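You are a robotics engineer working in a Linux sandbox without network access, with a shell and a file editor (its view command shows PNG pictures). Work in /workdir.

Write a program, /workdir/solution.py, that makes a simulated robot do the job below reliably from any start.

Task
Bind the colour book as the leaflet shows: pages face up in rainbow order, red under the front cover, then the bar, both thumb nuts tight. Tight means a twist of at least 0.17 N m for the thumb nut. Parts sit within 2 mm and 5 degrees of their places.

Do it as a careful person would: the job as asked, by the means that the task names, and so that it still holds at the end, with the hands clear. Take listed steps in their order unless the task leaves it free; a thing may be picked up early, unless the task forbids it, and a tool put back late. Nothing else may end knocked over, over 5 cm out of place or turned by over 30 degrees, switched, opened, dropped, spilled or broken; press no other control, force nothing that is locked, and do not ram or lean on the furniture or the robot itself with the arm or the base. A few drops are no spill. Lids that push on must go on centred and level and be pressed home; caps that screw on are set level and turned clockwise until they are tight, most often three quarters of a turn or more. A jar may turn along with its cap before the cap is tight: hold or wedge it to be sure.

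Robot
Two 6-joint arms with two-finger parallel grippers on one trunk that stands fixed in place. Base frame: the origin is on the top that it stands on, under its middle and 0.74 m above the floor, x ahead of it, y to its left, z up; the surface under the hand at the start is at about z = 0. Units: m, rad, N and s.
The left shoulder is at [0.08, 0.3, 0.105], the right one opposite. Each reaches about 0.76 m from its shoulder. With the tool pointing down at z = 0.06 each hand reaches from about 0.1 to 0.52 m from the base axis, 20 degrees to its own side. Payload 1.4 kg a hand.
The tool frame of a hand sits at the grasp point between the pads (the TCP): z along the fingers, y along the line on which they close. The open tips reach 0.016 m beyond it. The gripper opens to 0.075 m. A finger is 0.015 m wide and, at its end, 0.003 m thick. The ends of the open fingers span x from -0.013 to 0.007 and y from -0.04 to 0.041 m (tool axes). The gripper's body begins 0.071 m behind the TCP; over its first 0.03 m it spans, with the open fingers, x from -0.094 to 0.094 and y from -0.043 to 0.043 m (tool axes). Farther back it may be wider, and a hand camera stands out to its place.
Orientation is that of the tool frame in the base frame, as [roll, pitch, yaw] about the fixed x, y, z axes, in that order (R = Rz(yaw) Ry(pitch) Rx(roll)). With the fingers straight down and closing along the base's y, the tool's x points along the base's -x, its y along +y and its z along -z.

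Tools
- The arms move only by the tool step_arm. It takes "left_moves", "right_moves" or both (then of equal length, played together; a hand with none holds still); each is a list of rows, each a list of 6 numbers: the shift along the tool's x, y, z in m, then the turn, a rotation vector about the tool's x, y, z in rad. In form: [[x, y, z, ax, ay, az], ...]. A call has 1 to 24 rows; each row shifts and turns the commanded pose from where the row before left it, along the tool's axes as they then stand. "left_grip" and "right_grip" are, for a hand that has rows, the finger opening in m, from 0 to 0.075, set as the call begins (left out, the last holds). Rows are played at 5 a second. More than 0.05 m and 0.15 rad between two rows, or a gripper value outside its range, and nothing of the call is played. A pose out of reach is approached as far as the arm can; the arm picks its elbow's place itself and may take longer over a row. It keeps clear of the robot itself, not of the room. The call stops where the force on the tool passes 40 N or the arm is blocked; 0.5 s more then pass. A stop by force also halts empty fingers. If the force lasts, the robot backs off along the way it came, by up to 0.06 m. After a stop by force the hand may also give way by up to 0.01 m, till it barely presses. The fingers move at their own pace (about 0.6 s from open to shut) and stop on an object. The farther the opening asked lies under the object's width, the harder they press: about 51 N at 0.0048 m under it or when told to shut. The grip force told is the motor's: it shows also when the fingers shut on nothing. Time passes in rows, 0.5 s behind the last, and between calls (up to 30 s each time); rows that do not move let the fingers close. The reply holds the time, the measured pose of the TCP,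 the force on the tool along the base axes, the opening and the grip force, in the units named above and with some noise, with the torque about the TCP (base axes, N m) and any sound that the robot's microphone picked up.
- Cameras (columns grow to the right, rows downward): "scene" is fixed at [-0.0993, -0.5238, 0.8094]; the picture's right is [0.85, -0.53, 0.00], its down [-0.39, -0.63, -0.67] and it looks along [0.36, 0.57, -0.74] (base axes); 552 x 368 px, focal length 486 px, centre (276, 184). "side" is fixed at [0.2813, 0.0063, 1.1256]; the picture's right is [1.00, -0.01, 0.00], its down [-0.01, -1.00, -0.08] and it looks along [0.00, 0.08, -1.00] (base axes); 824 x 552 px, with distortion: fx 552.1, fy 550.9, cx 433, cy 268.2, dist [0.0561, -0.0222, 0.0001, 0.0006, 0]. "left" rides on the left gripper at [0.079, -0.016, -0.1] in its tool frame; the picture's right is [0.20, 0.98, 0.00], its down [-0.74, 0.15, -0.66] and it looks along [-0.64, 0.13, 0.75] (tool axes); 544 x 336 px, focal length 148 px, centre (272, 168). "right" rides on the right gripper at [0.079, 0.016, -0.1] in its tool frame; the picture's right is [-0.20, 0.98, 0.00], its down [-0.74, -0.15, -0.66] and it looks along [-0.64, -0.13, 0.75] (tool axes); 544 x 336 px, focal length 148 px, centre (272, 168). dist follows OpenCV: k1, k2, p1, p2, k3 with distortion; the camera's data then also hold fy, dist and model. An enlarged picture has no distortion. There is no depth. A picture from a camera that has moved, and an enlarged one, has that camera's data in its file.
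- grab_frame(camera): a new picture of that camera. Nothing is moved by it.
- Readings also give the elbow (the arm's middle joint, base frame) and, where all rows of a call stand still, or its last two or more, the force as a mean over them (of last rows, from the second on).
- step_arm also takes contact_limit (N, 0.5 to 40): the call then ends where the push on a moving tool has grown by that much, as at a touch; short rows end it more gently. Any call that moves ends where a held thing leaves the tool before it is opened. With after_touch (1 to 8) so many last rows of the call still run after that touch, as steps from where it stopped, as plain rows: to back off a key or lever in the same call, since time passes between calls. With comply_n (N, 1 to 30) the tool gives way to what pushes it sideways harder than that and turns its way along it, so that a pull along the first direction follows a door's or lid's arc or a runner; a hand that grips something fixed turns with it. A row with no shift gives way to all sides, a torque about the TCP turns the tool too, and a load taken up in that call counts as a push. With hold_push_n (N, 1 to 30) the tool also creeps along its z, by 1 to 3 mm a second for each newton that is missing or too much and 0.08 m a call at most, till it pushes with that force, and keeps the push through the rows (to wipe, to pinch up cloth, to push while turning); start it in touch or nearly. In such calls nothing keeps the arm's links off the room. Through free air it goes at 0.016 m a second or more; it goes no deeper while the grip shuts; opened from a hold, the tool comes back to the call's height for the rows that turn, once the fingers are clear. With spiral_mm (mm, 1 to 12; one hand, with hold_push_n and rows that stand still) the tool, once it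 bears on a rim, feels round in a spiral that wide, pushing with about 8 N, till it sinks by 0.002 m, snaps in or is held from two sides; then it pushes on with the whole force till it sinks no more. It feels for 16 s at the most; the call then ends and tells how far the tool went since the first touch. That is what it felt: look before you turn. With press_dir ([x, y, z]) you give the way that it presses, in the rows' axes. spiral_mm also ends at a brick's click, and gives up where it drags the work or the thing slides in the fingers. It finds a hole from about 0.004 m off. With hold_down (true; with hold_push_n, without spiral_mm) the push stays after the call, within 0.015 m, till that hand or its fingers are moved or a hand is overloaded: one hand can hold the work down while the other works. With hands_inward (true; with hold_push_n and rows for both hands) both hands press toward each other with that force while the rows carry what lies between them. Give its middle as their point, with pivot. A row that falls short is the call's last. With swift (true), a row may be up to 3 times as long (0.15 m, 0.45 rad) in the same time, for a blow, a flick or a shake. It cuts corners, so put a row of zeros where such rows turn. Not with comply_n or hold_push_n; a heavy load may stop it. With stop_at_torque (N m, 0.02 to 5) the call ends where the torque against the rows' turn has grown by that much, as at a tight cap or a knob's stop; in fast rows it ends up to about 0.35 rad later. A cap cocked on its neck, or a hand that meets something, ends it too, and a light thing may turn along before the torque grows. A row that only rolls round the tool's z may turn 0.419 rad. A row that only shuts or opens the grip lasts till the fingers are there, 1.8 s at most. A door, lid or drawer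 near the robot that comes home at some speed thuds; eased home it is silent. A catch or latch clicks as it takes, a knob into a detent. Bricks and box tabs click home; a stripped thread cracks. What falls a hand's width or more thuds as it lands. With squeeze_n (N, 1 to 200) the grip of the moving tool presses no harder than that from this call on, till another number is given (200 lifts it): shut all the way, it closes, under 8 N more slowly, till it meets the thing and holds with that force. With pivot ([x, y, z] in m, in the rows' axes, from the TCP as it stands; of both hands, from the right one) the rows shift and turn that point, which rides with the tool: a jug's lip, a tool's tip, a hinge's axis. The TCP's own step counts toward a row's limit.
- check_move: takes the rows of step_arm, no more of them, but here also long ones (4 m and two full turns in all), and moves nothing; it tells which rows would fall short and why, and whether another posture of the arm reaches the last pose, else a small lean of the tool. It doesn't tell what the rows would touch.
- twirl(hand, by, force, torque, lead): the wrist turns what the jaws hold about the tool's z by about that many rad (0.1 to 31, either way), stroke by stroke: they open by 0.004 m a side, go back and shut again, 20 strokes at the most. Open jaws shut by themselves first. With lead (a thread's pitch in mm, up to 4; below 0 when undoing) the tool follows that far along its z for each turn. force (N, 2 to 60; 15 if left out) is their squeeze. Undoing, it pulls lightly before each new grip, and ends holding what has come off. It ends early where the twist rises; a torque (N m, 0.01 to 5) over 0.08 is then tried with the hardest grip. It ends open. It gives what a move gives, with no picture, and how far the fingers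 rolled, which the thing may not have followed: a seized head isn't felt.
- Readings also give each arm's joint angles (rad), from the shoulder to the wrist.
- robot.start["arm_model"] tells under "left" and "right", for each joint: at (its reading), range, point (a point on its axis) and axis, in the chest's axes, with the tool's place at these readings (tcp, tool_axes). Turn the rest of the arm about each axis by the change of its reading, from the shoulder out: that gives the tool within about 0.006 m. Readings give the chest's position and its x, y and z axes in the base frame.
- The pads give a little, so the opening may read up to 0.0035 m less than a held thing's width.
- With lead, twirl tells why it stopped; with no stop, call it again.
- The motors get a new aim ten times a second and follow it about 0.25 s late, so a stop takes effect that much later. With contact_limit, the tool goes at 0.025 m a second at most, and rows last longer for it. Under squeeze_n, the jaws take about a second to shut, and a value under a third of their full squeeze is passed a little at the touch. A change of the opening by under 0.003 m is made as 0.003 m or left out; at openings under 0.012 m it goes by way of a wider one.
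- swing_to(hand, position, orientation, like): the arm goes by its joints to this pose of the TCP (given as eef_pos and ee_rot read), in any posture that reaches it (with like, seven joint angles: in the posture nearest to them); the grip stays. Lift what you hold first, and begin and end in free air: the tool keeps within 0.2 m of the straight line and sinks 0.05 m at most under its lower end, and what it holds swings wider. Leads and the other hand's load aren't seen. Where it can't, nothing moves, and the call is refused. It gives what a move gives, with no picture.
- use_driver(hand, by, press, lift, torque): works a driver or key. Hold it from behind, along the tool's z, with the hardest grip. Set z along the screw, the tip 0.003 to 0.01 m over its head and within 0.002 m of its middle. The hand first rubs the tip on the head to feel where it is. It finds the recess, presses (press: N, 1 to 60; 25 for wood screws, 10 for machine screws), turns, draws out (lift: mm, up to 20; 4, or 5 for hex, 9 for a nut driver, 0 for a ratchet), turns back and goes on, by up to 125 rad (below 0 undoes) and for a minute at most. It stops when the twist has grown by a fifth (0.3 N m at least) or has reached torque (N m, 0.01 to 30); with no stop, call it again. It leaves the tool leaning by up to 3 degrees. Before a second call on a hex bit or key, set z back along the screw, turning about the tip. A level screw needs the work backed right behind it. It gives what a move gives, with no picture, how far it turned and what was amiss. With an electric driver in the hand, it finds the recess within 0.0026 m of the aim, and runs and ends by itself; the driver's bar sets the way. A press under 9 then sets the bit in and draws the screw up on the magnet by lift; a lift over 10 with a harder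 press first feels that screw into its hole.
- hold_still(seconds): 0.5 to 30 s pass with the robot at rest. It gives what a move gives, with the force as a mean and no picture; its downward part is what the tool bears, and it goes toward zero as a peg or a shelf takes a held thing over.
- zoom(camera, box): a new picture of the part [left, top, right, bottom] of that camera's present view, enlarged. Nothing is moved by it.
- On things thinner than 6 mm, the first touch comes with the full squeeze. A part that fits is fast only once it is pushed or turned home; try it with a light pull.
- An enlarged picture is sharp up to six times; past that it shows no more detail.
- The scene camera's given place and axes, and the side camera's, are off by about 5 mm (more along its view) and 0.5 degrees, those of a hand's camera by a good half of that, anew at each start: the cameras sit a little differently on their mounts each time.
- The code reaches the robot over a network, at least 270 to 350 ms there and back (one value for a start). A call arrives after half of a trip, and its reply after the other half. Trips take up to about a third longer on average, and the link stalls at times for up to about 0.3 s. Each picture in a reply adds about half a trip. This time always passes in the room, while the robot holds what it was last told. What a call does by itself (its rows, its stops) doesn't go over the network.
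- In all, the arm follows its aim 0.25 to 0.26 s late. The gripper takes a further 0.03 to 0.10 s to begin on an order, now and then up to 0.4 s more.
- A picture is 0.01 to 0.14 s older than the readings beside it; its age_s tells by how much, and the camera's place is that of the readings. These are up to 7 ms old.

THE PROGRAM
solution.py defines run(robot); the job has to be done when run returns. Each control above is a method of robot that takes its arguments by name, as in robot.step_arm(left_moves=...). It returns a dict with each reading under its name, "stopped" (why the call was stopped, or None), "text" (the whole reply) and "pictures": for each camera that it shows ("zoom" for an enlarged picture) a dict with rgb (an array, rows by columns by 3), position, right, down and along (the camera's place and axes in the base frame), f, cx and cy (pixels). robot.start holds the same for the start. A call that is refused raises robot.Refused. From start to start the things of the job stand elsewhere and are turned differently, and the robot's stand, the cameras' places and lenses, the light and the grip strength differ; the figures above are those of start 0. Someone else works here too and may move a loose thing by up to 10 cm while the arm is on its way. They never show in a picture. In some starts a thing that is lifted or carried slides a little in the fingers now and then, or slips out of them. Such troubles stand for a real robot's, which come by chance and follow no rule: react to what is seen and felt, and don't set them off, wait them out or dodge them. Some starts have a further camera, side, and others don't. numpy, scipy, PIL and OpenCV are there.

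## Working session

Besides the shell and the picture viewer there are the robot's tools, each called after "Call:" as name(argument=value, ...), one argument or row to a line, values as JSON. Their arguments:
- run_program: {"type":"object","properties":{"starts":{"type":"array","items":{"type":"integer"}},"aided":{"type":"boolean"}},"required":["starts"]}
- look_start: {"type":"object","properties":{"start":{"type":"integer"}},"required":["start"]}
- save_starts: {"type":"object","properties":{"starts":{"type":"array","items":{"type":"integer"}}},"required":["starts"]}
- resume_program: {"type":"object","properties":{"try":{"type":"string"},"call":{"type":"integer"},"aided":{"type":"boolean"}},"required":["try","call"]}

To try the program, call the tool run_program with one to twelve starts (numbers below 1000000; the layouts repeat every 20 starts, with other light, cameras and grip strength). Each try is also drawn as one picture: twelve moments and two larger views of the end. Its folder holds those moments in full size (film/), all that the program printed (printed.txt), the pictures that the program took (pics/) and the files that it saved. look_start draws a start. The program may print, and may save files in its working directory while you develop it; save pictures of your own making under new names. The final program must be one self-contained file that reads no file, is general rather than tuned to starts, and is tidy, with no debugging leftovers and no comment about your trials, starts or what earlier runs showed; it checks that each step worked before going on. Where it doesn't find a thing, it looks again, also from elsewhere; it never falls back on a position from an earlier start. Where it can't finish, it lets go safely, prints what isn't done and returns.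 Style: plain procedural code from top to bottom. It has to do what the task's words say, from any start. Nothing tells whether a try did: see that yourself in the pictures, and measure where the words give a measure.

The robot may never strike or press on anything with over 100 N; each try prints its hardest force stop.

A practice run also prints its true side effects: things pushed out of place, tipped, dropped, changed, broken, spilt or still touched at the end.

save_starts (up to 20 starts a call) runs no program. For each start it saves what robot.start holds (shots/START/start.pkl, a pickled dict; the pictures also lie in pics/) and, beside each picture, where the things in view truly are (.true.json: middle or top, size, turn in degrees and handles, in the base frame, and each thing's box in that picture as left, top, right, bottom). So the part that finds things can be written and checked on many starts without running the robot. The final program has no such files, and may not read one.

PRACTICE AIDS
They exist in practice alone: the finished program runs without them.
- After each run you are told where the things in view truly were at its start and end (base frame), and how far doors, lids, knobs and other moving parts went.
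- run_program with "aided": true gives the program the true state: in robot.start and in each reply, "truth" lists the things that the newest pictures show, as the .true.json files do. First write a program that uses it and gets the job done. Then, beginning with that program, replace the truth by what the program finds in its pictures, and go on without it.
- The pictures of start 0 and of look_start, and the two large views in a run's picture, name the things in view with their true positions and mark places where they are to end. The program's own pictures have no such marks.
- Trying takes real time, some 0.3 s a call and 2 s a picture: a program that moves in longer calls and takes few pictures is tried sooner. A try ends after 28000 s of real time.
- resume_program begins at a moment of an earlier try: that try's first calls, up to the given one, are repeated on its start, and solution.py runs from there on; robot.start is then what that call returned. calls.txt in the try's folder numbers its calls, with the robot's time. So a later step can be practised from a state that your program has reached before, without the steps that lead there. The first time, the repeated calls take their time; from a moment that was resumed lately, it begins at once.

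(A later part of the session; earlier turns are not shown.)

```bash
cd /workdir; cat dev/nut.py
```

```text
# ---------------------------------------------------------------- the nuts
# A heading is the way that the hand faces while it points straight down.

def over_nut(nut, heading):
    return level(nut[:3, 3], heading) @ grasp_on('nut')


def heading_of(tool):
    return yaw_of(tool @ HALF_TURN)


def stroke_of(arm, nut):
    """The widest run of headings through which the arm can turn a nut, in clockwise order."""
    best, headings = [], []
    for heading in bearing_of(arm, nut) + np.arange(110, -111, -5) * DEG:
        tool = over_nut(nut, heading)
        if slack(arm, joints_for(arm, tool)) < 0.07:
            headings = []
        elif room_at(arm, tool) > 0.09:
            headings = headings + [heading]
        best = max(best, headings, key=len)
    return best


def clear_heading(arm, book, post):
    """The heading at which the hand's camera best sees the bar past the fingers."""
    nut, to_other = seat(book, 'nut', POST_LENGTH, post), yaw_of(book) + np.pi * post
    headings = bearing_of(arm, nut) + np.arange(110, -111, -5) * DEG
    return min(headings, key=lambda heading: abs(np.cos(heading - to_other) + 0.3)
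               - 0.1 * np.sin(heading - yaw_of(book)) + 9 * (room_at(arm, over_nut(nut, heading)) < 0.09))


def book_by_bar(arm, world, book, *spreads):
    """The book's pose as a close look at the bar tells it, or None. There is one look for each spread at most."""
    for spread in spreads:
        fit = measure_top(arm, world, book, spread * LEVEL)
        if fit:
            return levelled(fit['pose']) @ inv(top_of(world)[1])
    return None


def spot_book(arm, world):
    """Enters the book's pose after a look at its bar. A book that isn't there is struck from the world."""
    book = book_by_bar(arm, world, world['book'], ROUGH, WIDE)
    if book is None:
        strike(world, 'book', world['book'])
    else:
        note_book(world, book)
    return book is not None


def sight_tip(arm, world, post):
    """Holds a nut over a post. Gives how far the tip stands from the middle of the bar's hole, or None."""
    heading = clear_heading(arm, world['book'], post)
    for _ in range(4):
        before = world['book']
        travel(arm, nut_over(arm, before, POST_LENGTH + 0.022, post, heading) @ shift(-0.006))
        if check_load(arm) is None:
            return None
        book = book_by_bar(arm, world, before, ROUGH)
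        if book is None:
            strike(world, 'book', before)
            return None
        note_book(world, book)
        if distance(book, before) < 0.003:
            view = past_load(arm, look(arm, tips_of(book)[[post]]))
            fit = measure_posts(view, book, np.array([MM, MM, 0, 0, 0, 0]), [post])
            return (fit['pose'] - book)[:3, 3].clip(-0.7 * MM, 0.7 * MM) * (fit['found'][post] > 0.6)
    return None


def nut_over(arm, book, height, post, heading):
    """The tool's pose at a heading that holds the nut level on a post's axis, at some height over the back cover."""
    nut = seat(book, 'nut', height, post)
    tool = nut @ inv(arm['load']['pose'])
    return turned_about(tool, nut[:3, 3], heading - heading_of(tool))


def comes_along(arm, world, book, post):
    """Tries the nut in the hand with a short pull. If its thread has caught, the book comes along and is set down."""
    def line_of_sight(seen):
        ray = tips_of(seen)[post] - camera_at(arm)
        return ray / norm(ray)

    before, low = line_of_sight(book), tool_of(arm)
    move(arm, shift(z=0.009) @ low, step=0.004, learn=False)
    seen = book_by_bar(arm, world, shift(z=0.004) @ book, ROUGH)
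    if seen is None or norm(line_of_sight(seen) - before) > norm(line_of_sight(seen) - line_of_sight(book)):
        return False
    return move(arm, low, step=0.003, learn=False)


def set_on(arm, world, post):
    """Lowers the nut in the hand till the post's tip is inside it."""
    offset = sight_tip(arm, world, post)
    if offset is None:
        return False
    book, depth_error = world['book'], np.zeros(3)
    move(arm, nut_over(arm, book, POST_LENGTH + OVER_TIPS + 3 * MM, post, heading_of(tool_of(arm))), step=0.006)

    def sight(arm, book):
        return book_by_bar(arm, world, shift(z=world['book height'] - book[2, 3]) @ book, NEAR * 0.6)

    for attempt in range(6):
        aim = offset + depth_error + dither(2 * attempt)
        book = check_load(arm) and align(arm, book, sight, aim, OVER_TIPS, [post])
        if book is None or not lower_shoulder(arm, (mouths_of(arm) - tips_of(book))[post, 2] + LEAD_IN + 0.002):
            return False
        book = check_load(arm) and sight(arm, book)
        if book is None:
            return False
        note_book(world, book)
        tip = tips_of(book)[post]
        miss, ray = mouths_of(arm)[0] - tip, tip - camera_at(arm)
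        sunk = (tip[2] + tips_of(world['book'])[post, 2]) / 2 - mouths_of(arm)[0, 2]
        if (sunk > 0.65 * LEAD_IN and norm(miss[:2]) < 0.003) or comes_along(arm, world, book, post):
            return True
        depth_error = ray * np.clip(miss[2], -1.5 * MM, 1.5 * MM) / ray[2]
    return False


def turn_nut(arm, tool, centre, start, end, sought):
    """Turns the nut clockwise from one angle to another.

    Gives the twist felt beyond that of a nut that runs freely, read over again near a sought one; None after a stop.
    """
    angles = np.linspace(start, end, int(end - start) + 2)[1:]
    if not move(arm, *(turned_about(tool, centre, -angle) for angle in angles), learn=False, push=PRESS):
        return None
    if sought == SEATED:
        arm['twists'].append(arm['twist'])
    readings, free = [arm['twist']], np.median(arm['twists'][:20])
    while len(readings) < 3 and np.mean(readings) - free > sought - 0.02 and command(arm, []):
        readings.append(arm['twist'])
    return np.mean(readings) - free


def release(arm):
    move(arm, tool_of(arm), learn=False)
    let_go(arm)


def inspect_nut(arm, world, post, heading):
    """Looks at the nut on a post. Gives its pose and its height over the bar, or None."""
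    height = stack_height(world) + 0.003
    for spread in (NEAR * [1.5, 1.5, 2, 1, 1, 2], WIDE):
        before = world['book']
        travel(arm, raised(over_nut(seat(before, 'nut', height, post), heading)), **opening_for(arm, 'nut'))
        book = book_by_bar(arm, world, before, spread)
        if book is not None:
            note_book(world, book)
            fit = inspect(arm, 'nut', seat(book, 'nut', height, post), np.array([MM, MM, 2 * MM, 0.01, 0.01, 0]))
            if sound(fit):
                return levelled(fit['pose']), (fit['pose'] - seat(book, 'nut', stack_height(world), post))[2, 3]
    if book is None:
        strike(world, 'book', before)
    elif (support(measure_posts(fit['view'], book, np.array([MM, MM, 0, 0, 0, 0]), [post]), 14 + post) or 0) > 0.7:
        world['nuts on'].remove(post)
    return None


def clear_of_bar(arm, height):
    """Whether the fingers hold the nut well, and stay clear of the bar when the nut is some height over it."""
    if check_load(arm) is None:
        return False
    depth = load_of(arm)[2, 3] - lowest_finger(tool_of(arm), arm['width'])
    return 0.004 < depth < SIZE['nut'][2] + max(height, 0) - 0.3 * MM


def regrip(arm, nut, heading, height):
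    """Takes hold of a nut on its post, at least some height over the bar. Tells whether that went well."""
    tool = over_nut(nut, heading)
    return travel(arm, shift(z=0.004) @ tool, learn=False) and take(arm, 'nut', nut, tool) and clear_of_bar(arm, height)


def running_stroke(arm, thread, span):
    """Turns the nut in the hand by some angle or till it seats, in short steps once it is near the bar."""
    tool, centre, turned = tool_of(arm), mouths_of(arm)[0], 0.0
    while turned < span - 0.05 and not thread['seated']:
        step = min(max(0.35, (thread['height'] - MM) / PITCH * 2 * np.pi), span - turned)
        twist = turn_nut(arm, tool, centre, turned, turned + step, SEATED)
        if twist is None:
            return
        turned += step
        thread.update(seated=twist > SEATED, height=thread['height'] - step / (2 * np.pi) * PITCH)


def run_down(arm, world, post):
    """Runs the nut on a post down stroke by stroke. Tells whether it is both felt and seen to sit on the bar."""
    thread = world['threads'][post]
    for _ in range(60):
        seen = inspect_nut(arm, world, post, clear_heading(arm, world['book'], post))
        if seen is None:
            return False
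        nut, height = seen
        turned_along = abs(wrap(yaw_of(world['book']) - thread['book yaw']))
        if height < 1.5 * MM and (thread['seated'] or turned_along > 20 * DEG):
            return True
        thread.update(seated=False, height=np.clip(thread['height'], height - 1.5 * MM, height + 0.5 * MM))
        headings = stroke_of(arm, nut)
        if len(headings) < 4 or turned_along > 40 * DEG:
            return False
        if regrip(arm, nut, headings[0], thread['height'] - 1.5 * MM):
            running_stroke(arm, thread, headings[0] - headings[-1])
        release(arm)
    return False


def add_nut(arms, world, post):
    """Sets a nut on a post, with the arm that can turn it farthest there, and runs it down to the bar."""
    name = NUTS[len(world['nuts on']) - (post in world['nuts on'])]
    for attempt in range(8):
        busy = [arm for arm in arms if holding(arm)]
        if 'book' not in world and not find(busy or arms, world, 'book'):
            return False
        world.setdefault('home', world['book'])
        goal = seat(world['book'], 'nut', POST_LENGTH, post)
        arm = max(busy or arms, key=lambda arm: len(stroke_of(arm, goal)))
        if post not in world['nuts on']:
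            if not busy and not fetch(arms, world, name, arm, goal):
                return False
            if not set_on(arm, world, post):
                back_off(arm, world, name, afresh=attempt % 3 == 2)
                continue
            strike(world, name, goal)
            world['nuts on'].append(post)
            world['threads'][post] = {'height': POST_LENGTH - LEAD_IN - stack_height(world), 'seated': False,
                                      'book yaw': yaw_of(world['book']), 'past seat': 0.0}
            for end in stroke_of(arm, goal)[-1:]:
                bearing = bearing_of(arm, goal)
                running_stroke(arm, world['threads'][post], wrap(heading_of(tool_of(arm)) - bearing) + bearing - end)
            release(arm)
        make_way(arms, arm)
        if run_down(arm, world, post):
            return True
    return False


# ---------------------------------------------------------------- tightening

def stands_at(book, place, leeway=1):
    return distance(book, place) < 0.012 * leeway and abs(gap(book, place)[5]) < 5 * DEG * leeway


def plan_shift(arms, world, place):
    """An arm, its grasp on the bar, and the book's poses on as much of the way to a place as it reaches; or None."""
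    book, top = world['book'], top_of(world)[1]
    for share, lean in product((1, 0.75, 0.5, 0.25), (0, 6 * DEG, 12 * DEG)):
        way = [moved(book, gap(place, book) * part) for part in np.linspace(0, share, 7)]
        plans = [(arm, top @ end @ grasp_on('bar', lean)) for arm in arms for end in symmetries('bar')]
        rooms = [room_at(arm, *(T @ grasp for T in way)) for arm, grasp in plans]
        if max(rooms) > 0.09:
            return *plans[np.argmax(rooms)], way
    return None


def shift_book(arms, world, place):
    """Moves the book by its bar, just clear of the table, till it is seen at a place."""
    for _ in range(10):
        plan = ('book' in world or find(arms, world, 'book')) and plan_shift(arms, world, place)
        if not plan:
            return False
        (arm, grasp, way), top = plan, top_of(world)[1]
        make_way(arms, arm)
        arrived = travel(arm, raised(way[0] @ grasp), **opening_for(arm, 'bar'))
        if not (arrived and spot_book(arm, world)) or distance(world['book'], way[0]) > 0.015:
            continue
        book = world['book']
        if stands_at(book, place):
            return True
        if move(arm, book @ grasp, step=0.012, learn=False) and take(arm, 'bar', book @ top, book @ grasp):
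            move(arm, *(shift(z=0.003) @ T @ grasp for T in [book] + way[1:]), way[-1] @ grasp, step=0.01, learn=False)
            note_book(world, load_of(arm) @ inv(top))
        release(arm)
    return False


def hold_on(book, post):
    """The tool's pose, leaning away from a nut, whose fingers take the whole stack by its other end."""
    end = book @ level([0, 0, 0], np.pi * (1 - post)) @ shift(-HOLD_X, 0, HOLD_Z)
    return end @ pointing_down(MOST_LEAN) @ shift(z=-FINGERTIP)


def heading_across(book, post):
    """The heading at which a hand on a nut keeps farthest from the one that holds the book."""
    return heading_of(hold_on(book, post)) - 85 * DEG


def short_stroke_of(arm, nut, middle):
    return [heading for heading in stroke_of(arm, nut) if abs(wrap(heading - middle)) < 40 * DEG]


def working_place(arm, helper, world, post):
    """Where the book stands while a nut is tightened: well within one arm's reach, its other end toward the helper."""
    x, y, z = world['home'][:3, 3]
    for nearer in np.arange(0, 0.065, 0.01):
        middle = [min(x, WORKING_X) - nearer, y, z]
        place = level(middle, bearing_of(helper, shift(*middle)) + np.pi * (1 - post))
        beyond = shift(x=0.02) @ seat(place, 'nut', stack_height(world), post)
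        if len(short_stroke_of(arm, beyond, heading_across(place, post))) > 10:
            break
    return place


def way_in(arm, tool):
    """A pose from which the hand reaches out to another without swinging wide."""
    bearing = arm['side'] * bearing_of(arm, tool) / DEG
    return viewpoint(arm, 0.25, bearing, bearing)


def hold_book(arm, world, post):
    """Takes hold of the book where it stands. Tells whether the stack is between the fingers."""
    hold = hold_on(world['book'], post)
    if not (travel(arm, way_in(arm, hold), **opening_for(arm, 'page')) and travel(arm, raised(hold))):
        return False
    book = book_by_bar(arm, world, world['book'], ROUGH, WIDE)
    if book is None:
        return False
    hold = hold_on(book, post)
    return move(arm, hold, step=0.008, learn=False) and take(arm, 'page', book, hold)


def tightening_stroke(arm, thread, span):
    """Turns the nut in the hand by some angle or till it is tight, in ever shorter steps. Tells whether it is tight."""
    tool, centre, turned, twist = tool_of(arm), mouths_of(arm)[0], 0.0, 0.0
    while turned < span - 0.02 and twist < TIGHT:
        step = (TIGHT + 0.12 - twist) / WIND_UP
        if twist < TIGHT / 2:
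            step = min(max(step, GIVE - thread['past seat']), 0.45, span - turned)
        twist = turn_nut(arm, tool, centre, turned, turned + step, TIGHT)
        if twist is None:
            return False
        turned += step
        thread['past seat'] += step
    return twist >= TIGHT and clear_of_bar(arm, 0)


def turn_till_tight(arm, world, post):
    """Turns a nut that is seen to sit on the bar till it is tight, in strokes that keep clear of the other hand."""
    start = world['book']
    across = heading_across(start, post)
    for _ in range(12):
        seen = inspect_nut(arm, world, post, across)
        if seen is None or not stands_at(world['book'], start, 3):
            return False
        nut, height = seen
        headings = short_stroke_of(arm, nut, across)
        if len(headings) < 4:
            return False
        held = regrip(arm, nut, headings[0], 0)
        tight = held and tightening_stroke(arm, world['threads'][post], headings[0] - headings[-1])
        release(arm)
        if tight:
            return height < 1.5 * MM
    return False


def tighten(arms, world, post):
    """Tightens a nut while the book is held. One that is tight before the stack has given is tried in a new hold."""
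    (arm, helper), felt_tight = arms, 0
    for _ in range(8):
        if not shift_book(arms, world, working_place(arm, helper, world, post)):
            return False
        park(arm)
        if hold_book(helper, world, post):
            felt_tight += turn_till_tight(arm, world, post)
        park(arm)
        release(helper)
        travel(helper, way_in(helper, tool_of(helper)))
        if felt_tight >= (1 if world['threads'][post]['past seat'] > GIVE else 3):
            return True
    return False


def return_book(arms, world, _):
    return shift_book(arms, world, world['home'])


# ---------------------------------------------------------------- the job

def clear_hands(arms, world):
    """Puts down whatever is still held, and takes both hands away."""
    for arm in arms:
        if holding(arm):
            put_aside(arm, world)
        park(arm)


def bind(arms, world):
    steps = [(add_layer, name, name + ' on the posts') for name in LAYERS if name not in world['stack']]
    for action, outcome in ((add_nut, 'on its post'), (tighten, 'tight')):
        steps += [(action, post, f'{side} nut {outcome}') for post, side in enumerate(('left', 'right'))]
    steps.append((return_book, None, 'book back in its place'))
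    try:
        while steps and steps[0][0](arms, world, steps[0][1]):
            steps.pop(0)
    except arms[0]['robot'].Refused as refusal:
        print('The robot refused a call:', refusal)
    clear_hands(arms, world)
    print('Not done: ' + ', '.join(step[2] for step in steps) if steps else 'The book is bound.')


def run(robot):
    arms = [make_arm(robot, 'left'), make_arm(robot, 'right')]
    arms[0]['other'], arms[1]['other'] = arms[::-1]
    world = {'stack': [], 'nuts on': [], 'threads': {}, 'last seen': {}, 'colours': dict(HUE_AND_SATURATION),
             'book height': SIZE['back cover'][2]}
    for arm in arms[::-1]:
        survey(arm, world)
    reconcile(arms)
    name_marks(arms, world)
    bind(arms, world)
```

```bash
cd /workdir; cat dev/seek.py; cat dev/trace.py
```

```text
# ---------------------------------------------------------------- keeping track of things
# The world holds where each loose part was last seen, the pose of the back cover as 'book', and what is on it.

def inspect(arm, kind, guess, spread=NEAR):
    """A close look at a part that lies near a guessed pose."""
    return measure(past_load(arm, look(arm, solid_of(kind, guess), 12)), kind, guess, spread)


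def inspect_fallen(arm, point):
    """A close look at a nut that lies near a point, any way up."""
    return measure_fallen(past_load(arm, look(arm, arc(point, 0.03, 0)[:, :3])), point)


def wheel_of(nut):
    return apply(nut, [0, 0, -NUT_WHEEL / 2])


def stack_height(world):
    return sum(SIZE[kind_of(name)][2] for name in world['stack'])


def seat(book, kind, height, post=0):
    """The pose of a part that sits on the posts, its underside at some height over the back cover."""
    x, y, _ = holes('back cover')[post] - holes(kind)[post * (kind != 'nut')]
    return book @ shift(x, y, height + SIZE[kind][2])


def tips_of(book):
    return apply(book, holes('back cover') + [0, 0, POST_LENGTH])


def top_of(world):
    """The kind of the book's top layer, and its pose on the back cover."""
    kind = kind_of(world['stack'][-1]) if world['stack'] else 'back cover'
    return kind, seat(np.eye(4), kind, stack_height(world) - SIZE[kind][2])


def measure_top(arm, world, book, spread):
    """A close look at the book's top layer, past the nuts that are on it. Gives the fit, or None."""
    (kind, top), height = top_of(world), stack_height(world)
    layers = [solid_of(kind, book @ top), solid_of('page', book @ shift(z=height - SIZE[kind][2]))]
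    view = past_load(arm, look(arm, np.vstack(layers + [tips_of(book)]), max(12, 2.5 * spread[0] / MM)))
    nuts = [solid_of('nut', seat(book, 'nut', height + up, post)) for post in world['nuts on'] for up in (0, 0.005)]
    fit = measure(without(view, nuts), kind, book @ top, spread, turnable=False, shape=bound_outline)
    return fit if (shows_bar_and_cover(fit) if kind == 'bar' else sound(fit, 0.4, 0.65)) else None


def inspect_book(arm, world, book, spread=NEAR):
    """A close look at the book: fits its top layer, then its bare posts or else its nuts. Gives both fits, or None."""
    top = measure_top(arm, world, book, spread)
    if top is None:
        return None
    bare = [post for post in (0, 1) if post not in world['nuts on']]
    guess = levelled(top['pose']) @ inv(top_of(world)[1])
    if not bare:
        nuts = (inspect(arm, 'nut', seat(guess, 'nut', stack_height(world), post)) for post in (0, 1))
        return (top, dict(pose=guess)) if any(map(sound, nuts)) else None
    posts = measure_posts(top['view'], guess, np.array([MM, MM, 0.7 * MM, 0.006, 0.006, 0.01]), bare)
    return (top, posts) if min(posts['found'][post] for post in bare) > 0.4 else None


def upright(book):
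    """The back cover's pose, made level without moving the posts' tips."""
    return level(tips_of(book).mean(0), yaw_of(book)) @ shift(0, -HOLE_Y, -POST_LENGTH)


def note_book(world, book):
    """Enters where the book stands and how it is turned. Its height stays, since only a touch tells that well."""
    world['book'] = level([*upright(book)[:2, 3], world['book height']], yaw_of(book))


def covers(kind, T, point):
    return (np.abs(apply(inv(T), point)[:2]) < np.array(SIZE[kind][:2]) / 2 + 0.004).all()


def has_colour(fit, world, name, doubt=0.0):
    """Whether no sheet that can still be seen matches a fit's colour better than the named one, but for a doubt."""
    gaps = {sheet: min(colour_gap(fit['colour'], known[sheet]) for known in (world['colours'], HUE_AND_SATURATION))
            for sheet in world['colours'] if sheet == name or sheet not in world['stack'][:-1]}
    return gaps[name] <= min(gaps.values()) + doubt


def scan(arm, world, kinds):
    """The parts of some kinds that show from where the hand is, each confirmed in a close look."""
    view, found = past_load(arm, look(arm)), []
    for kind in kinds:
        height = SIZE['back cover'][2] + stack_height(world) if kind == 'book' else 0.012
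        shape = 'page' if kind == 'book' else kind
        for guess in candidates(view, shape, height, 9 if shape == 'page' else 5):
            if any(covers(fit['kind'], fit['pose'], guess[:3, 3]) for fit in found):
                continue
            rough = measure(view, shape, guess, ROUGH)
            if not sound(rough, 0.15, 0.5):
                continue
            if kind == 'book' or (kind == 'page' and not world['stack'] and navy(rough['colour'])):
                for way_round in (np.eye(4), HALF_TURN):
                    book = rough['pose'] @ way_round @ shift(z=-stack_height(world))
                    fits = inspect_book(arm, world, book, ROUGH)
                    if fits:
                        found.append(dict(fits[0], book=fits[1]['pose']))
                        break
                if fits or kind == 'book':
                    continue
            if rim_and_bore(rough) < 1.1 if kind == 'nut' else rough['holes'] < 0.03:
                continue
            fit = inspect(arm, kind, rough['pose'], ROUGH)
            if kind == 'page' and has_colour(fit, world, 'front cover'):
                fit = measure(fit['view'], 'front cover', fit['pose'], NEAR)
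            if genuine(fit):
                found.append(fit)
    return found


def scan_for_nuts(arm, world):
    """The nuts that show from where the hand is, on the table or on the book, whichever way up they lie."""
    view = past_load(arm, look(arm))
    points = [guess[:3, 3] for guess in candidates(view, 'nut', 0.012, 8)]
    if 'book' in world:
        points += [guess[:3, 3] for guess in candidates(view, 'nut', 0.04, 8)
                   if covers('back cover', world['book'], guess[:3, 3])]
    for point in points:
        if reach_to(arm, point) < FULL_REACH:
            fit = inspect_fallen(arm, point)
            if genuine(fit) and brass_share(fit) > 0.7 and wheel_of(fit['pose'])[2] > 0:
                yield fit


def rim_and_bore(fit):
    return np.mean(fit['sides']) + (support(fit, 4) or 0)


def genuine(fit):
    """Whether a fit shows a part of the kit, and not some other outline."""
    if fit['kind'] == 'nut':
        return sound(fit) and rim_and_bore(fit) > 1.35 and 15 < fit['colour'][0] < 70
    return sound(fit) and fit['holes'] > 0.08 and (support(fit, 4, 5) or 0) > 0.45


def survey(arm, world):
    """Looks over the arm's side of the table, and calibrates the arm by what it sees."""
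    mounted = False
    for place in VIEWPOINTS[:SURVEYED]:
        if travel(arm, viewpoint(arm, *place)):
            mounted = mounted or calibrate_mount(arm)
            for fit in scan(arm, world, ('page', 'bar', 'nut')):
                note_sighting(arm, fit)
            calibrate(arm)
    park(arm)


def reconcile(arms):
    """Turns each arm's frame about its shoulder, which no arm can tell alone, till both agree on the marks."""
    shoulders, angles = [arm['points'][0] for arm in arms], []
    for left, right in product(*(arm['marks'] for arm in arms)):
        if left['kind'] == right['kind'] and distance(left['pose'], right['pose']) < 0.04:
            levers = np.cross([0, 0, 1], (left['pose'] + right['pose'])[:3, 3] / 2 - shoulders)[:, :2]
            angles.append(np.linalg.solve(levers.T * [1, -1], (right['pose'] - left['pose'])[:2, 3]))
    for arm, shoulder, angle in zip(arms, shoulders, np.median(angles or [[0, 0]], axis=0)):
        base = turned_about(moved(np.eye(4), arm['errors'][12:18]), shoulder, angle)
        arm['errors'][12:18] = gap(base, np.eye(4))
        for mark in arm['marks']:
            mark['pose'] = turned_about(mark['pose'], shoulder, angle)


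def name_marks(arms, world):
    """Enters what the surveys found in the world, and tells the pages apart by their colours."""
    marks = []
    for mark in sorted((mark for arm in arms for mark in arm['marks']), key=lambda mark: -len(mark['colours'])):
        if all(distance(mark['pose'], other['pose']) > 0.03 for other in marks):
            marks.append(mark)
    for kind, names in (('back cover', ['book']), ('bar', ['bar']), ('nut', NUTS)):
        world.update(zip(names, (mark['pose'] for mark in marks if mark['kind'] == kind)))
    world['last seen'].update({name: world[NUTS[0]] for name in NUTS if NUTS[0] in world})
    sheets = [mark for mark in marks if mark['kind'] in ('page', 'front cover')]
    world['boards'] = [mark['pose'] for mark in sheets]
    if sheets:
        costs = np.array([[np.median([colour_gap(colour, reference) for colour in mark['colours']])
                           for reference in HUE_AND_SATURATION.values()] for mark in sheets])
        for row, column in zip(*linear_sum_assignment(costs ** 2)):
            name, seen = list(HUE_AND_SATURATION)[column], sheets[row]['colours']
            world[name] = sheets[row]['pose']
            world['colours'][name] = min(seen, key=lambda one: sum(colour_gap(one, other) for other in seen))


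def is_part(fit, world, name, doubt=0.0):
    """Whether a fit shows the loose part of that name, or the book where it can stand."""
    if name == 'book':
        return abs(fit['book'][2, 3] - world['book height']) < 0.014
    if kind_of(name) in ('bar', 'nut'):
        taken = tips_of(world['book'])[world['nuts on']] if world['nuts on'] else []
        return all(norm(tip - fit['pose'][:3, 3]) > 0.03 for tip in taken)
    return 'book' not in fit and has_colour(fit, world, name, doubt)


def strike(world, name, last):
    """Marks a thing as lost, and notes where to look for it first."""
    world.pop(name, None)
    world['last seen'][name] = last


def find(arms, world, name):
    """Looks for a part or the book, first round where it last was. Enters it in the world if it is found."""
    kind = 'book' if name == 'book' else 'page' if name == 'front cover' else kind_of(name)
    places = [(arm, viewpoint(arm, *place)) for place in VIEWPOINTS for arm in arms]
    if name in world['last seen']:
        places.sort(key=lambda place: distance(place[1], world['last seen'][name]))
    for arm, T in places:
        make_way(arms, arm)
        if not travel(arm, T):
            continue
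        for fit in scan_for_nuts(arm, world) if kind == 'nut' else scan(arm, world, [kind]):
            if reach_to(arm, fit['pose'][:3, 3]) < FULL_REACH and is_part(fit, world, name):
                if name == 'book':
                    note_book(world, fit['book'])
                else:
                    world[name] = resting(fit['pose'])
                return True
    return False


def resting(T):
    return levelled(T) if tilt_of(T) < 3.5 * DEG else T


# ---- development tracing
import pickle, time
np.set_printoptions(precision=1, suppress=True, linewidth=220)
_T = dict(depth=0, clock=0, call=0, f=open('trace.txt', 'w'), pic=0)
def _say(*a): print('%4d %5.0f' % (_T['call'], _T['clock']), ' ' * _T['depth'], *a, file=_T['f'], flush=True)
def _p(T): return '(%.1f %.1f %.1f y%.1f t%.1f)' % (*T[:3, 3] * 1e3, yaw_of(T) / DEG, tilt_of(T) / DEG)
def _s(x):
    if isinstance(x, dict):
        if 'hand' in x: return x['hand'][0].upper()
        if 'sides' in x: return 'fit[%s %s s%s h%.2f hs%s c(%.0f %.2f %.2f)]' % (x['kind'], _p(x['pose']), [round(v, 2) for v in x['sides']], x['holes'], '%.2f' % (support(x, 4, 5) or 0), *x['colour'])
        if 'found' in x: return 'posts[%s %s n%s]' % (_p(x['pose']), [round(v, 2) for v in x['found']], [int((x['clear'] & (x['numbers'] % 2 == i)).sum()) for i in (0, 1)])
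        if 'rgb' in x: return 'v%s' % x.get('id')
        return ''
    if isinstance(x, np.ndarray): return _p(x) if x.shape == (4, 4) else str(x * 1e3) if x.size <= 6 and x.ndim == 1 else ''
    if isinstance(x, (list, tuple)): return '[' + ' '.join(_s(v) for v in x[:9]) + ']'
    if callable(x): return ''
    if isinstance(x, float): return '%.4f' % x
    return str(x)
def _wrap(name, enter=False, after=None, args=True):
    f = globals()[name]
    def g(*a, **k):
        text = ' '.join(_s(v) for v in a) if args else ''
        if enter: _say('>', name, text); _T['depth'] += 1
        try: r = f(*a, **k)
        finally: _T['depth'] -= enter
        _say('<' if enter else ' ', name, '' if enter else text, '=', _s(r), after(r, *a) if after else '')
        return r
    globals()[name] = g
class _Robot:
    def __init__(s, robot): s.r = robot; s.start = robot.start; s.Refused = robot.Refused
    def __getattr__(s, n):
        def call(**k):
            r = getattr(s.r, n)(**k); _T['call'] += 1; _T['clock'] = r.get('clock', _T['clock']); _T['last'] = r
            if r.get('stopped'): _say('STOP', n, r['stopped'])
            odd = [l[:150] for l in r['text'].split('\n') if l.strip() and not l.startswith(('left_', 'right_', 'chest', 'clock', 'left joints allow', 'right joints allow', 'stopped', 'stops so far'))]
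            if odd and n not in ('zoom', 'grab_frame'): _say('TEXT', odd[:3])
            if n == 'twirl': _say('TWIRL', k, [l for l in r['text'].split('\n') if not l.startswith(('left_', 'right_', 'chest', 'clock'))])
            return r
        return call
_look = look
def look(arm, *a, **k):
    v = _look(arm, *a, **k); v['id'] = _T['call']
    ok, jpg = cv2.imencode('.jpg', v['rgb'].astype(np.uint8), [cv2.IMWRITE_JPEG_QUALITY, 97, cv2.IMWRITE_JPEG_SAMPLING_FACTOR, cv2.IMWRITE_JPEG_SAMPLING_FACTOR_444])
    with open('views%d.pkl' % (v['id'] // 700), 'ab') as f:
        pickle.dump(dict(id=v['id'], jpg=jpg, camera=v['camera'], tool=v['tool'], f=v['f'], centre=v['centre'], width=arm['width'], load=arm['load'], q=v['q'], way=v['way'], hand=arm['hand']), f)
    return v
def _truth(*names): return [(t['name'][-5:], t['centre'], t.get('yaw'), t.get('tilt')) for t in _T['last'].get('truth', []) if any(n in t['name'] for n in names)]
def _force(arm): return np.array(_T['last'].get(arm['hand'] + '_ft_force', [0, 0, 0]))
def _z(r, arm, *a): return ('z %s' % (mouths_of(arm)[:, 2] * 1e3) if arm['load'] else 'tool %s' % _p(tool_of(arm))) + ' F%s' % _force(arm)
for _n in ('survey', 'scan', 'find', 'pick', 'relay', 'fetch', 'add_layer', 'sight_posts', 'slide_on', 'pass_rim', 'inspect_book', 'set_back', 'add_nut', 'run_down', 'shift_book', 'tighten', 'hold_book', 'turn_till_tight', 'set_on', 'lies_on_stack', 'back_off', 'tip_nut'):
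    if _n in globals(): _wrap(_n, True)
_measure = measure
def _fallen(*a, f=measure_fallen):
    g = globals(); m, g['measure'] = g['measure'], _measure
    try: return f(*a)
    finally: g['measure'] = m
measure_fallen = _fallen
_wrap('measure_fallen'); _wrap('measure'); _wrap('measure_posts'); _wrap('set_aim')
_wrap('calibrate_mount', after=lambda r, arm: gap(arm['mount'], arm['given mount'])[:3] * 1e3)
_wrap('calibrate', after=lambda r, arm, *a: (len(arm['sightings']), (arm['errors'] * 1e3).round().astype(int).tolist()))
_wrap('name_marks', args=False, after=lambda r, arms, w: ' '.join(k + _p(v) for k, v in w.items() if isinstance(v, np.ndarray)))
_wrap('check_load', after=lambda r, arm, *a: arm['load'] and _p(inv(pointing_down()) @ arm['load']['pose']) + ' w%.1f ' % (arm['width'] * 1e3) + _z(r, arm))
for _n in ('lower_shoulder',): _wrap(_n, after=_z)
def _m(r, arm, *a): return '' if r is None else 'M %s' % ((mouths_of(arm) - tips_of(r)[:len(mouths_of(arm))]).ravel() * 1e3)
for _n in ('tip_through_hole', 'tips_in_holes'): _wrap(_n, after=_m, args=False)
def _helper(h):
    h = dict(h); take_reading(h, _T['last']); return 'H%s' % (apply(tool_of(h), [0, 0, FINGERTIP]) * 1e3)
def _rel():
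    t = _T['last'].get('truth', [])
    return ' '.join('%s%d' % (x['name'][-3], x['yaw']) for x in sorted(t, key=lambda x: -x['centre'][1]) if x['name'] in ('binding bar', 'thumb nut') and x['centre'][2] > 0.03)
_wrap('turn_nut', args=False, after=lambda r, arm, tool, c, a, b, s: 'to %.0f raw %.2f w%.1f %s %s %s' % (b / DEG, arm['twist'], arm['width'] * 1e3, _p(tool_of(arm)), _rel(), _helper(arm['other']) if s > 0.1 else ''))
_wrap('running_stroke', args=False, after=lambda r, arm, t, span: 'span %.2f h %.2f seated %s' % (span, t['height'] * 1e3, t['seated']))
_wrap('tightening_stroke', args=False, after=lambda r, arm, t, s: 'past %.0f' % (t['past seat'] / DEG))
_wrap('plan_shift', args=False)
_wrap('comes_along', args=False); _wrap('inspect_nut', args=False); _wrap('sight_tip', args=False); _wrap('clear_of_bar', args=False)
_wrap('book_by_bar', args=False, after=lambda r, arm, *a: '' if r is None or not arm['load'] else 'M %s' % (min(mouths_of(arm) - tips_of(r), key=norm) * 1e3))
_wrap('move', after=lambda r, arm, *a: (gap(tool_of(arm), a[-1]) * 1e3, _force(arm)))
_wrap('travel', after=lambda r, arm, *a: gap(tool_of(arm), a[-1]) * 1e3)
def _keep(name):
    f = globals()[name]
    def g(arms, world, *a):
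        _save(arms, world, (name,) + a)
        return f(arms, world, *a)
    globals()[name] = g
def _save(arms, world, at):
    pictures = {h: {k: (np.zeros((336, 544, 0)) if k == 'rgb' else v) for k, v in arms[0]['robot'].start['pictures'][h].items()} for h in ('left', 'right')}
    with open('states.pkl', 'ab') as f:
        pickle.dump(dict(call=_T['call'], clock=_T['clock'], arms=[{k: v for k, v in arm.items() if k not in ('robot', 'sightings', 'reply', 'other')} for arm in arms], world=world, pictures=pictures, at=at), f)
    _say('STATE', at)
for _n in ('add_layer', 'add_nut', 'tighten'):
    if _n in globals(): _keep(_n)
_run = run
def run(robot):
    try:
        robot = _Robot(robot)
        if robot.start['clock'] < 1: return _run(robot)
        import base64, zlib
        states = pickle.loads(zlib.decompress(base64.b64decode(_STATES)))
        state = min(states, key=lambda s: abs(s['clock'] - robot.start['clock']))
        _T['call'], _T['clock'], _T['last'] = state['call'], robot.start['clock'], robot.start
        _say('RESUME', state['at'], state['clock'], list(robot.start))
        first, robot.start = robot.start, dict(robot.start, pictures=state['pictures'])
        for arm in state['arms']:
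            arm['robot'] = robot; arm.setdefault('twists', [])
            if state['at'] == 'end': take_reading(arm, first); lose_aim(arm)
        A = state['arms']; A[0]['other'], A[1]['other'] = A[::-1]
        for t in state['world'].get('threads', {}).values(): t.setdefault('past seat', 0.0)
        state['world'].setdefault('threads', {}); state['world'].setdefault('book height', 0.005)
        globals().get('experiment', globals().get('bind'))(state['arms'], state['world'])
    except Exception:
        import traceback; _say(traceback.format_exc()); print(traceback.format_exc()[-600:])
```

```bash
cd /workdir; ls runs | tail -15; cat dev/t.sh; cat dev/load.py; grep -n "add_layer.*bar" runs/053_start83/trace.txt runs/053_start97/trace.txt 2>/dev/null || find runs/053_start83 -maxdepth 2 | head -20
```

```text
052_start74
052_start76
052_start79
053_start82
053_start83
053_start84
053_start85
053_start86
053_start87
053_start88
053_start91
053_start92
053_start95
053_start97
053_start98
# t.sh run from to [exclude pattern] [width]
awk -v a=$2 -v b=$3 '$1>=a && $1<=b' /workdir/runs/$1/trace.txt | grep -v -E "${4:-ZZZ}" | sed 's/array//g; s/F\[0 0 0\]//; s/\([ [(-]\)0\.\([0-9]\)/\1.\2/g; s/, / /g' | tr -s ' ' | cut -c1-${5:-190}
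import pickle, json, glob, time
for _f in ('const','geo','vis','det','arm'): exec(open(f'/workdir/dev/{_f}.py').read())
np.set_printoptions(precision=3,suppress=True,linewidth=200)
def rpose(r,h): return pose(Rotation.from_euler('xyz',r[h+'_ee_rot']).as_matrix(),r[h+'_eef_pos'])
def draw(view,X,im=None,col=(0,255,255),k=1):
    if im is None: im=cv2.resize(view['rgb'],None,fx=k,fy=k,interpolation=cv2.INTER_CUBIC).clip(0,255).astype(np.uint8)
    for u in (project(view,X)+.5)*k-.5:
        if np.abs(u).max()<9000: cv2.circle(im,tuple(np.round(u).astype(int).tolist()),0 if k==1 else 1,col,-1)
    return im
def sheet(ims,n,f='/tmp/a.png'):
    ims=list(ims)+[np.zeros_like(ims[0])]*(-len(ims)%n)
    cv2.imwrite(f,np.vstack([np.hstack(ims[i:i+n]) for i in range(0,len(ims),n)])[:,:,::-1])
def things(s):
    th={}
    for f in glob.glob(f'/workdir/shots/{s}/pics/*.true.json'):
        for t in json.load(open(f))['things']: th[(t['name'],tuple(t['centre']))]=t
    return list(th.values())
def start_of(s): return pickle.load(open(f'/workdir/shots/{s}/start.pkl','rb'))
def review(e,width=0.053):
    v=e['view']; p=dict(rgb=v['rgb'],f=v['f'],cx=v['centre'][0]+.5,cy=v['centre'][1]+.5)
    return make_view(p,v['camera'],v['tool'],e.get('width',width))
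def crop(im,u,w,h):
    u=np.round(u).astype(int); im=np.pad(im,((h,h),(w,w),(0,0))); u=np.clip(u,0,[im.shape[1]-2*w,im.shape[0]-2*h])
    return im[u[1]:u[1]+2*h,u[0]:u[0]+2*w]
def views(run):
    out={}
    for name in glob.glob(f'/workdir/runs/{run}/views*.pkl'):
      with open(name,'rb') as f:
        while True:
            try: e=pickle.load(f)
            except EOFError: break
            out[e['id']]=e
    return out
def view_of(e):
    rgb=cv2.imdecode(e['jpg'],1).astype(np.float32)
    return dict(make_view(dict(rgb=rgb,f=e['f'],cx=e['centre'][0]+.5,cy=e['centre'][1]+.5),e['camera'],e['tool'],e['width']),q=e['q'],way=e['way'])
runs/053_start83/trace.txt:1166: 576   843  STATE ('add_layer', 'bar')
runs/053_start83/trace.txt:1167: 576   843  > add_layer [L R]  bar
runs/053_start97/trace.txt:1076: 574   867  STATE ('add_layer', 'bar')
runs/053_start97/trace.txt:1077: 574   867  > add_layer [L R]  bar
```

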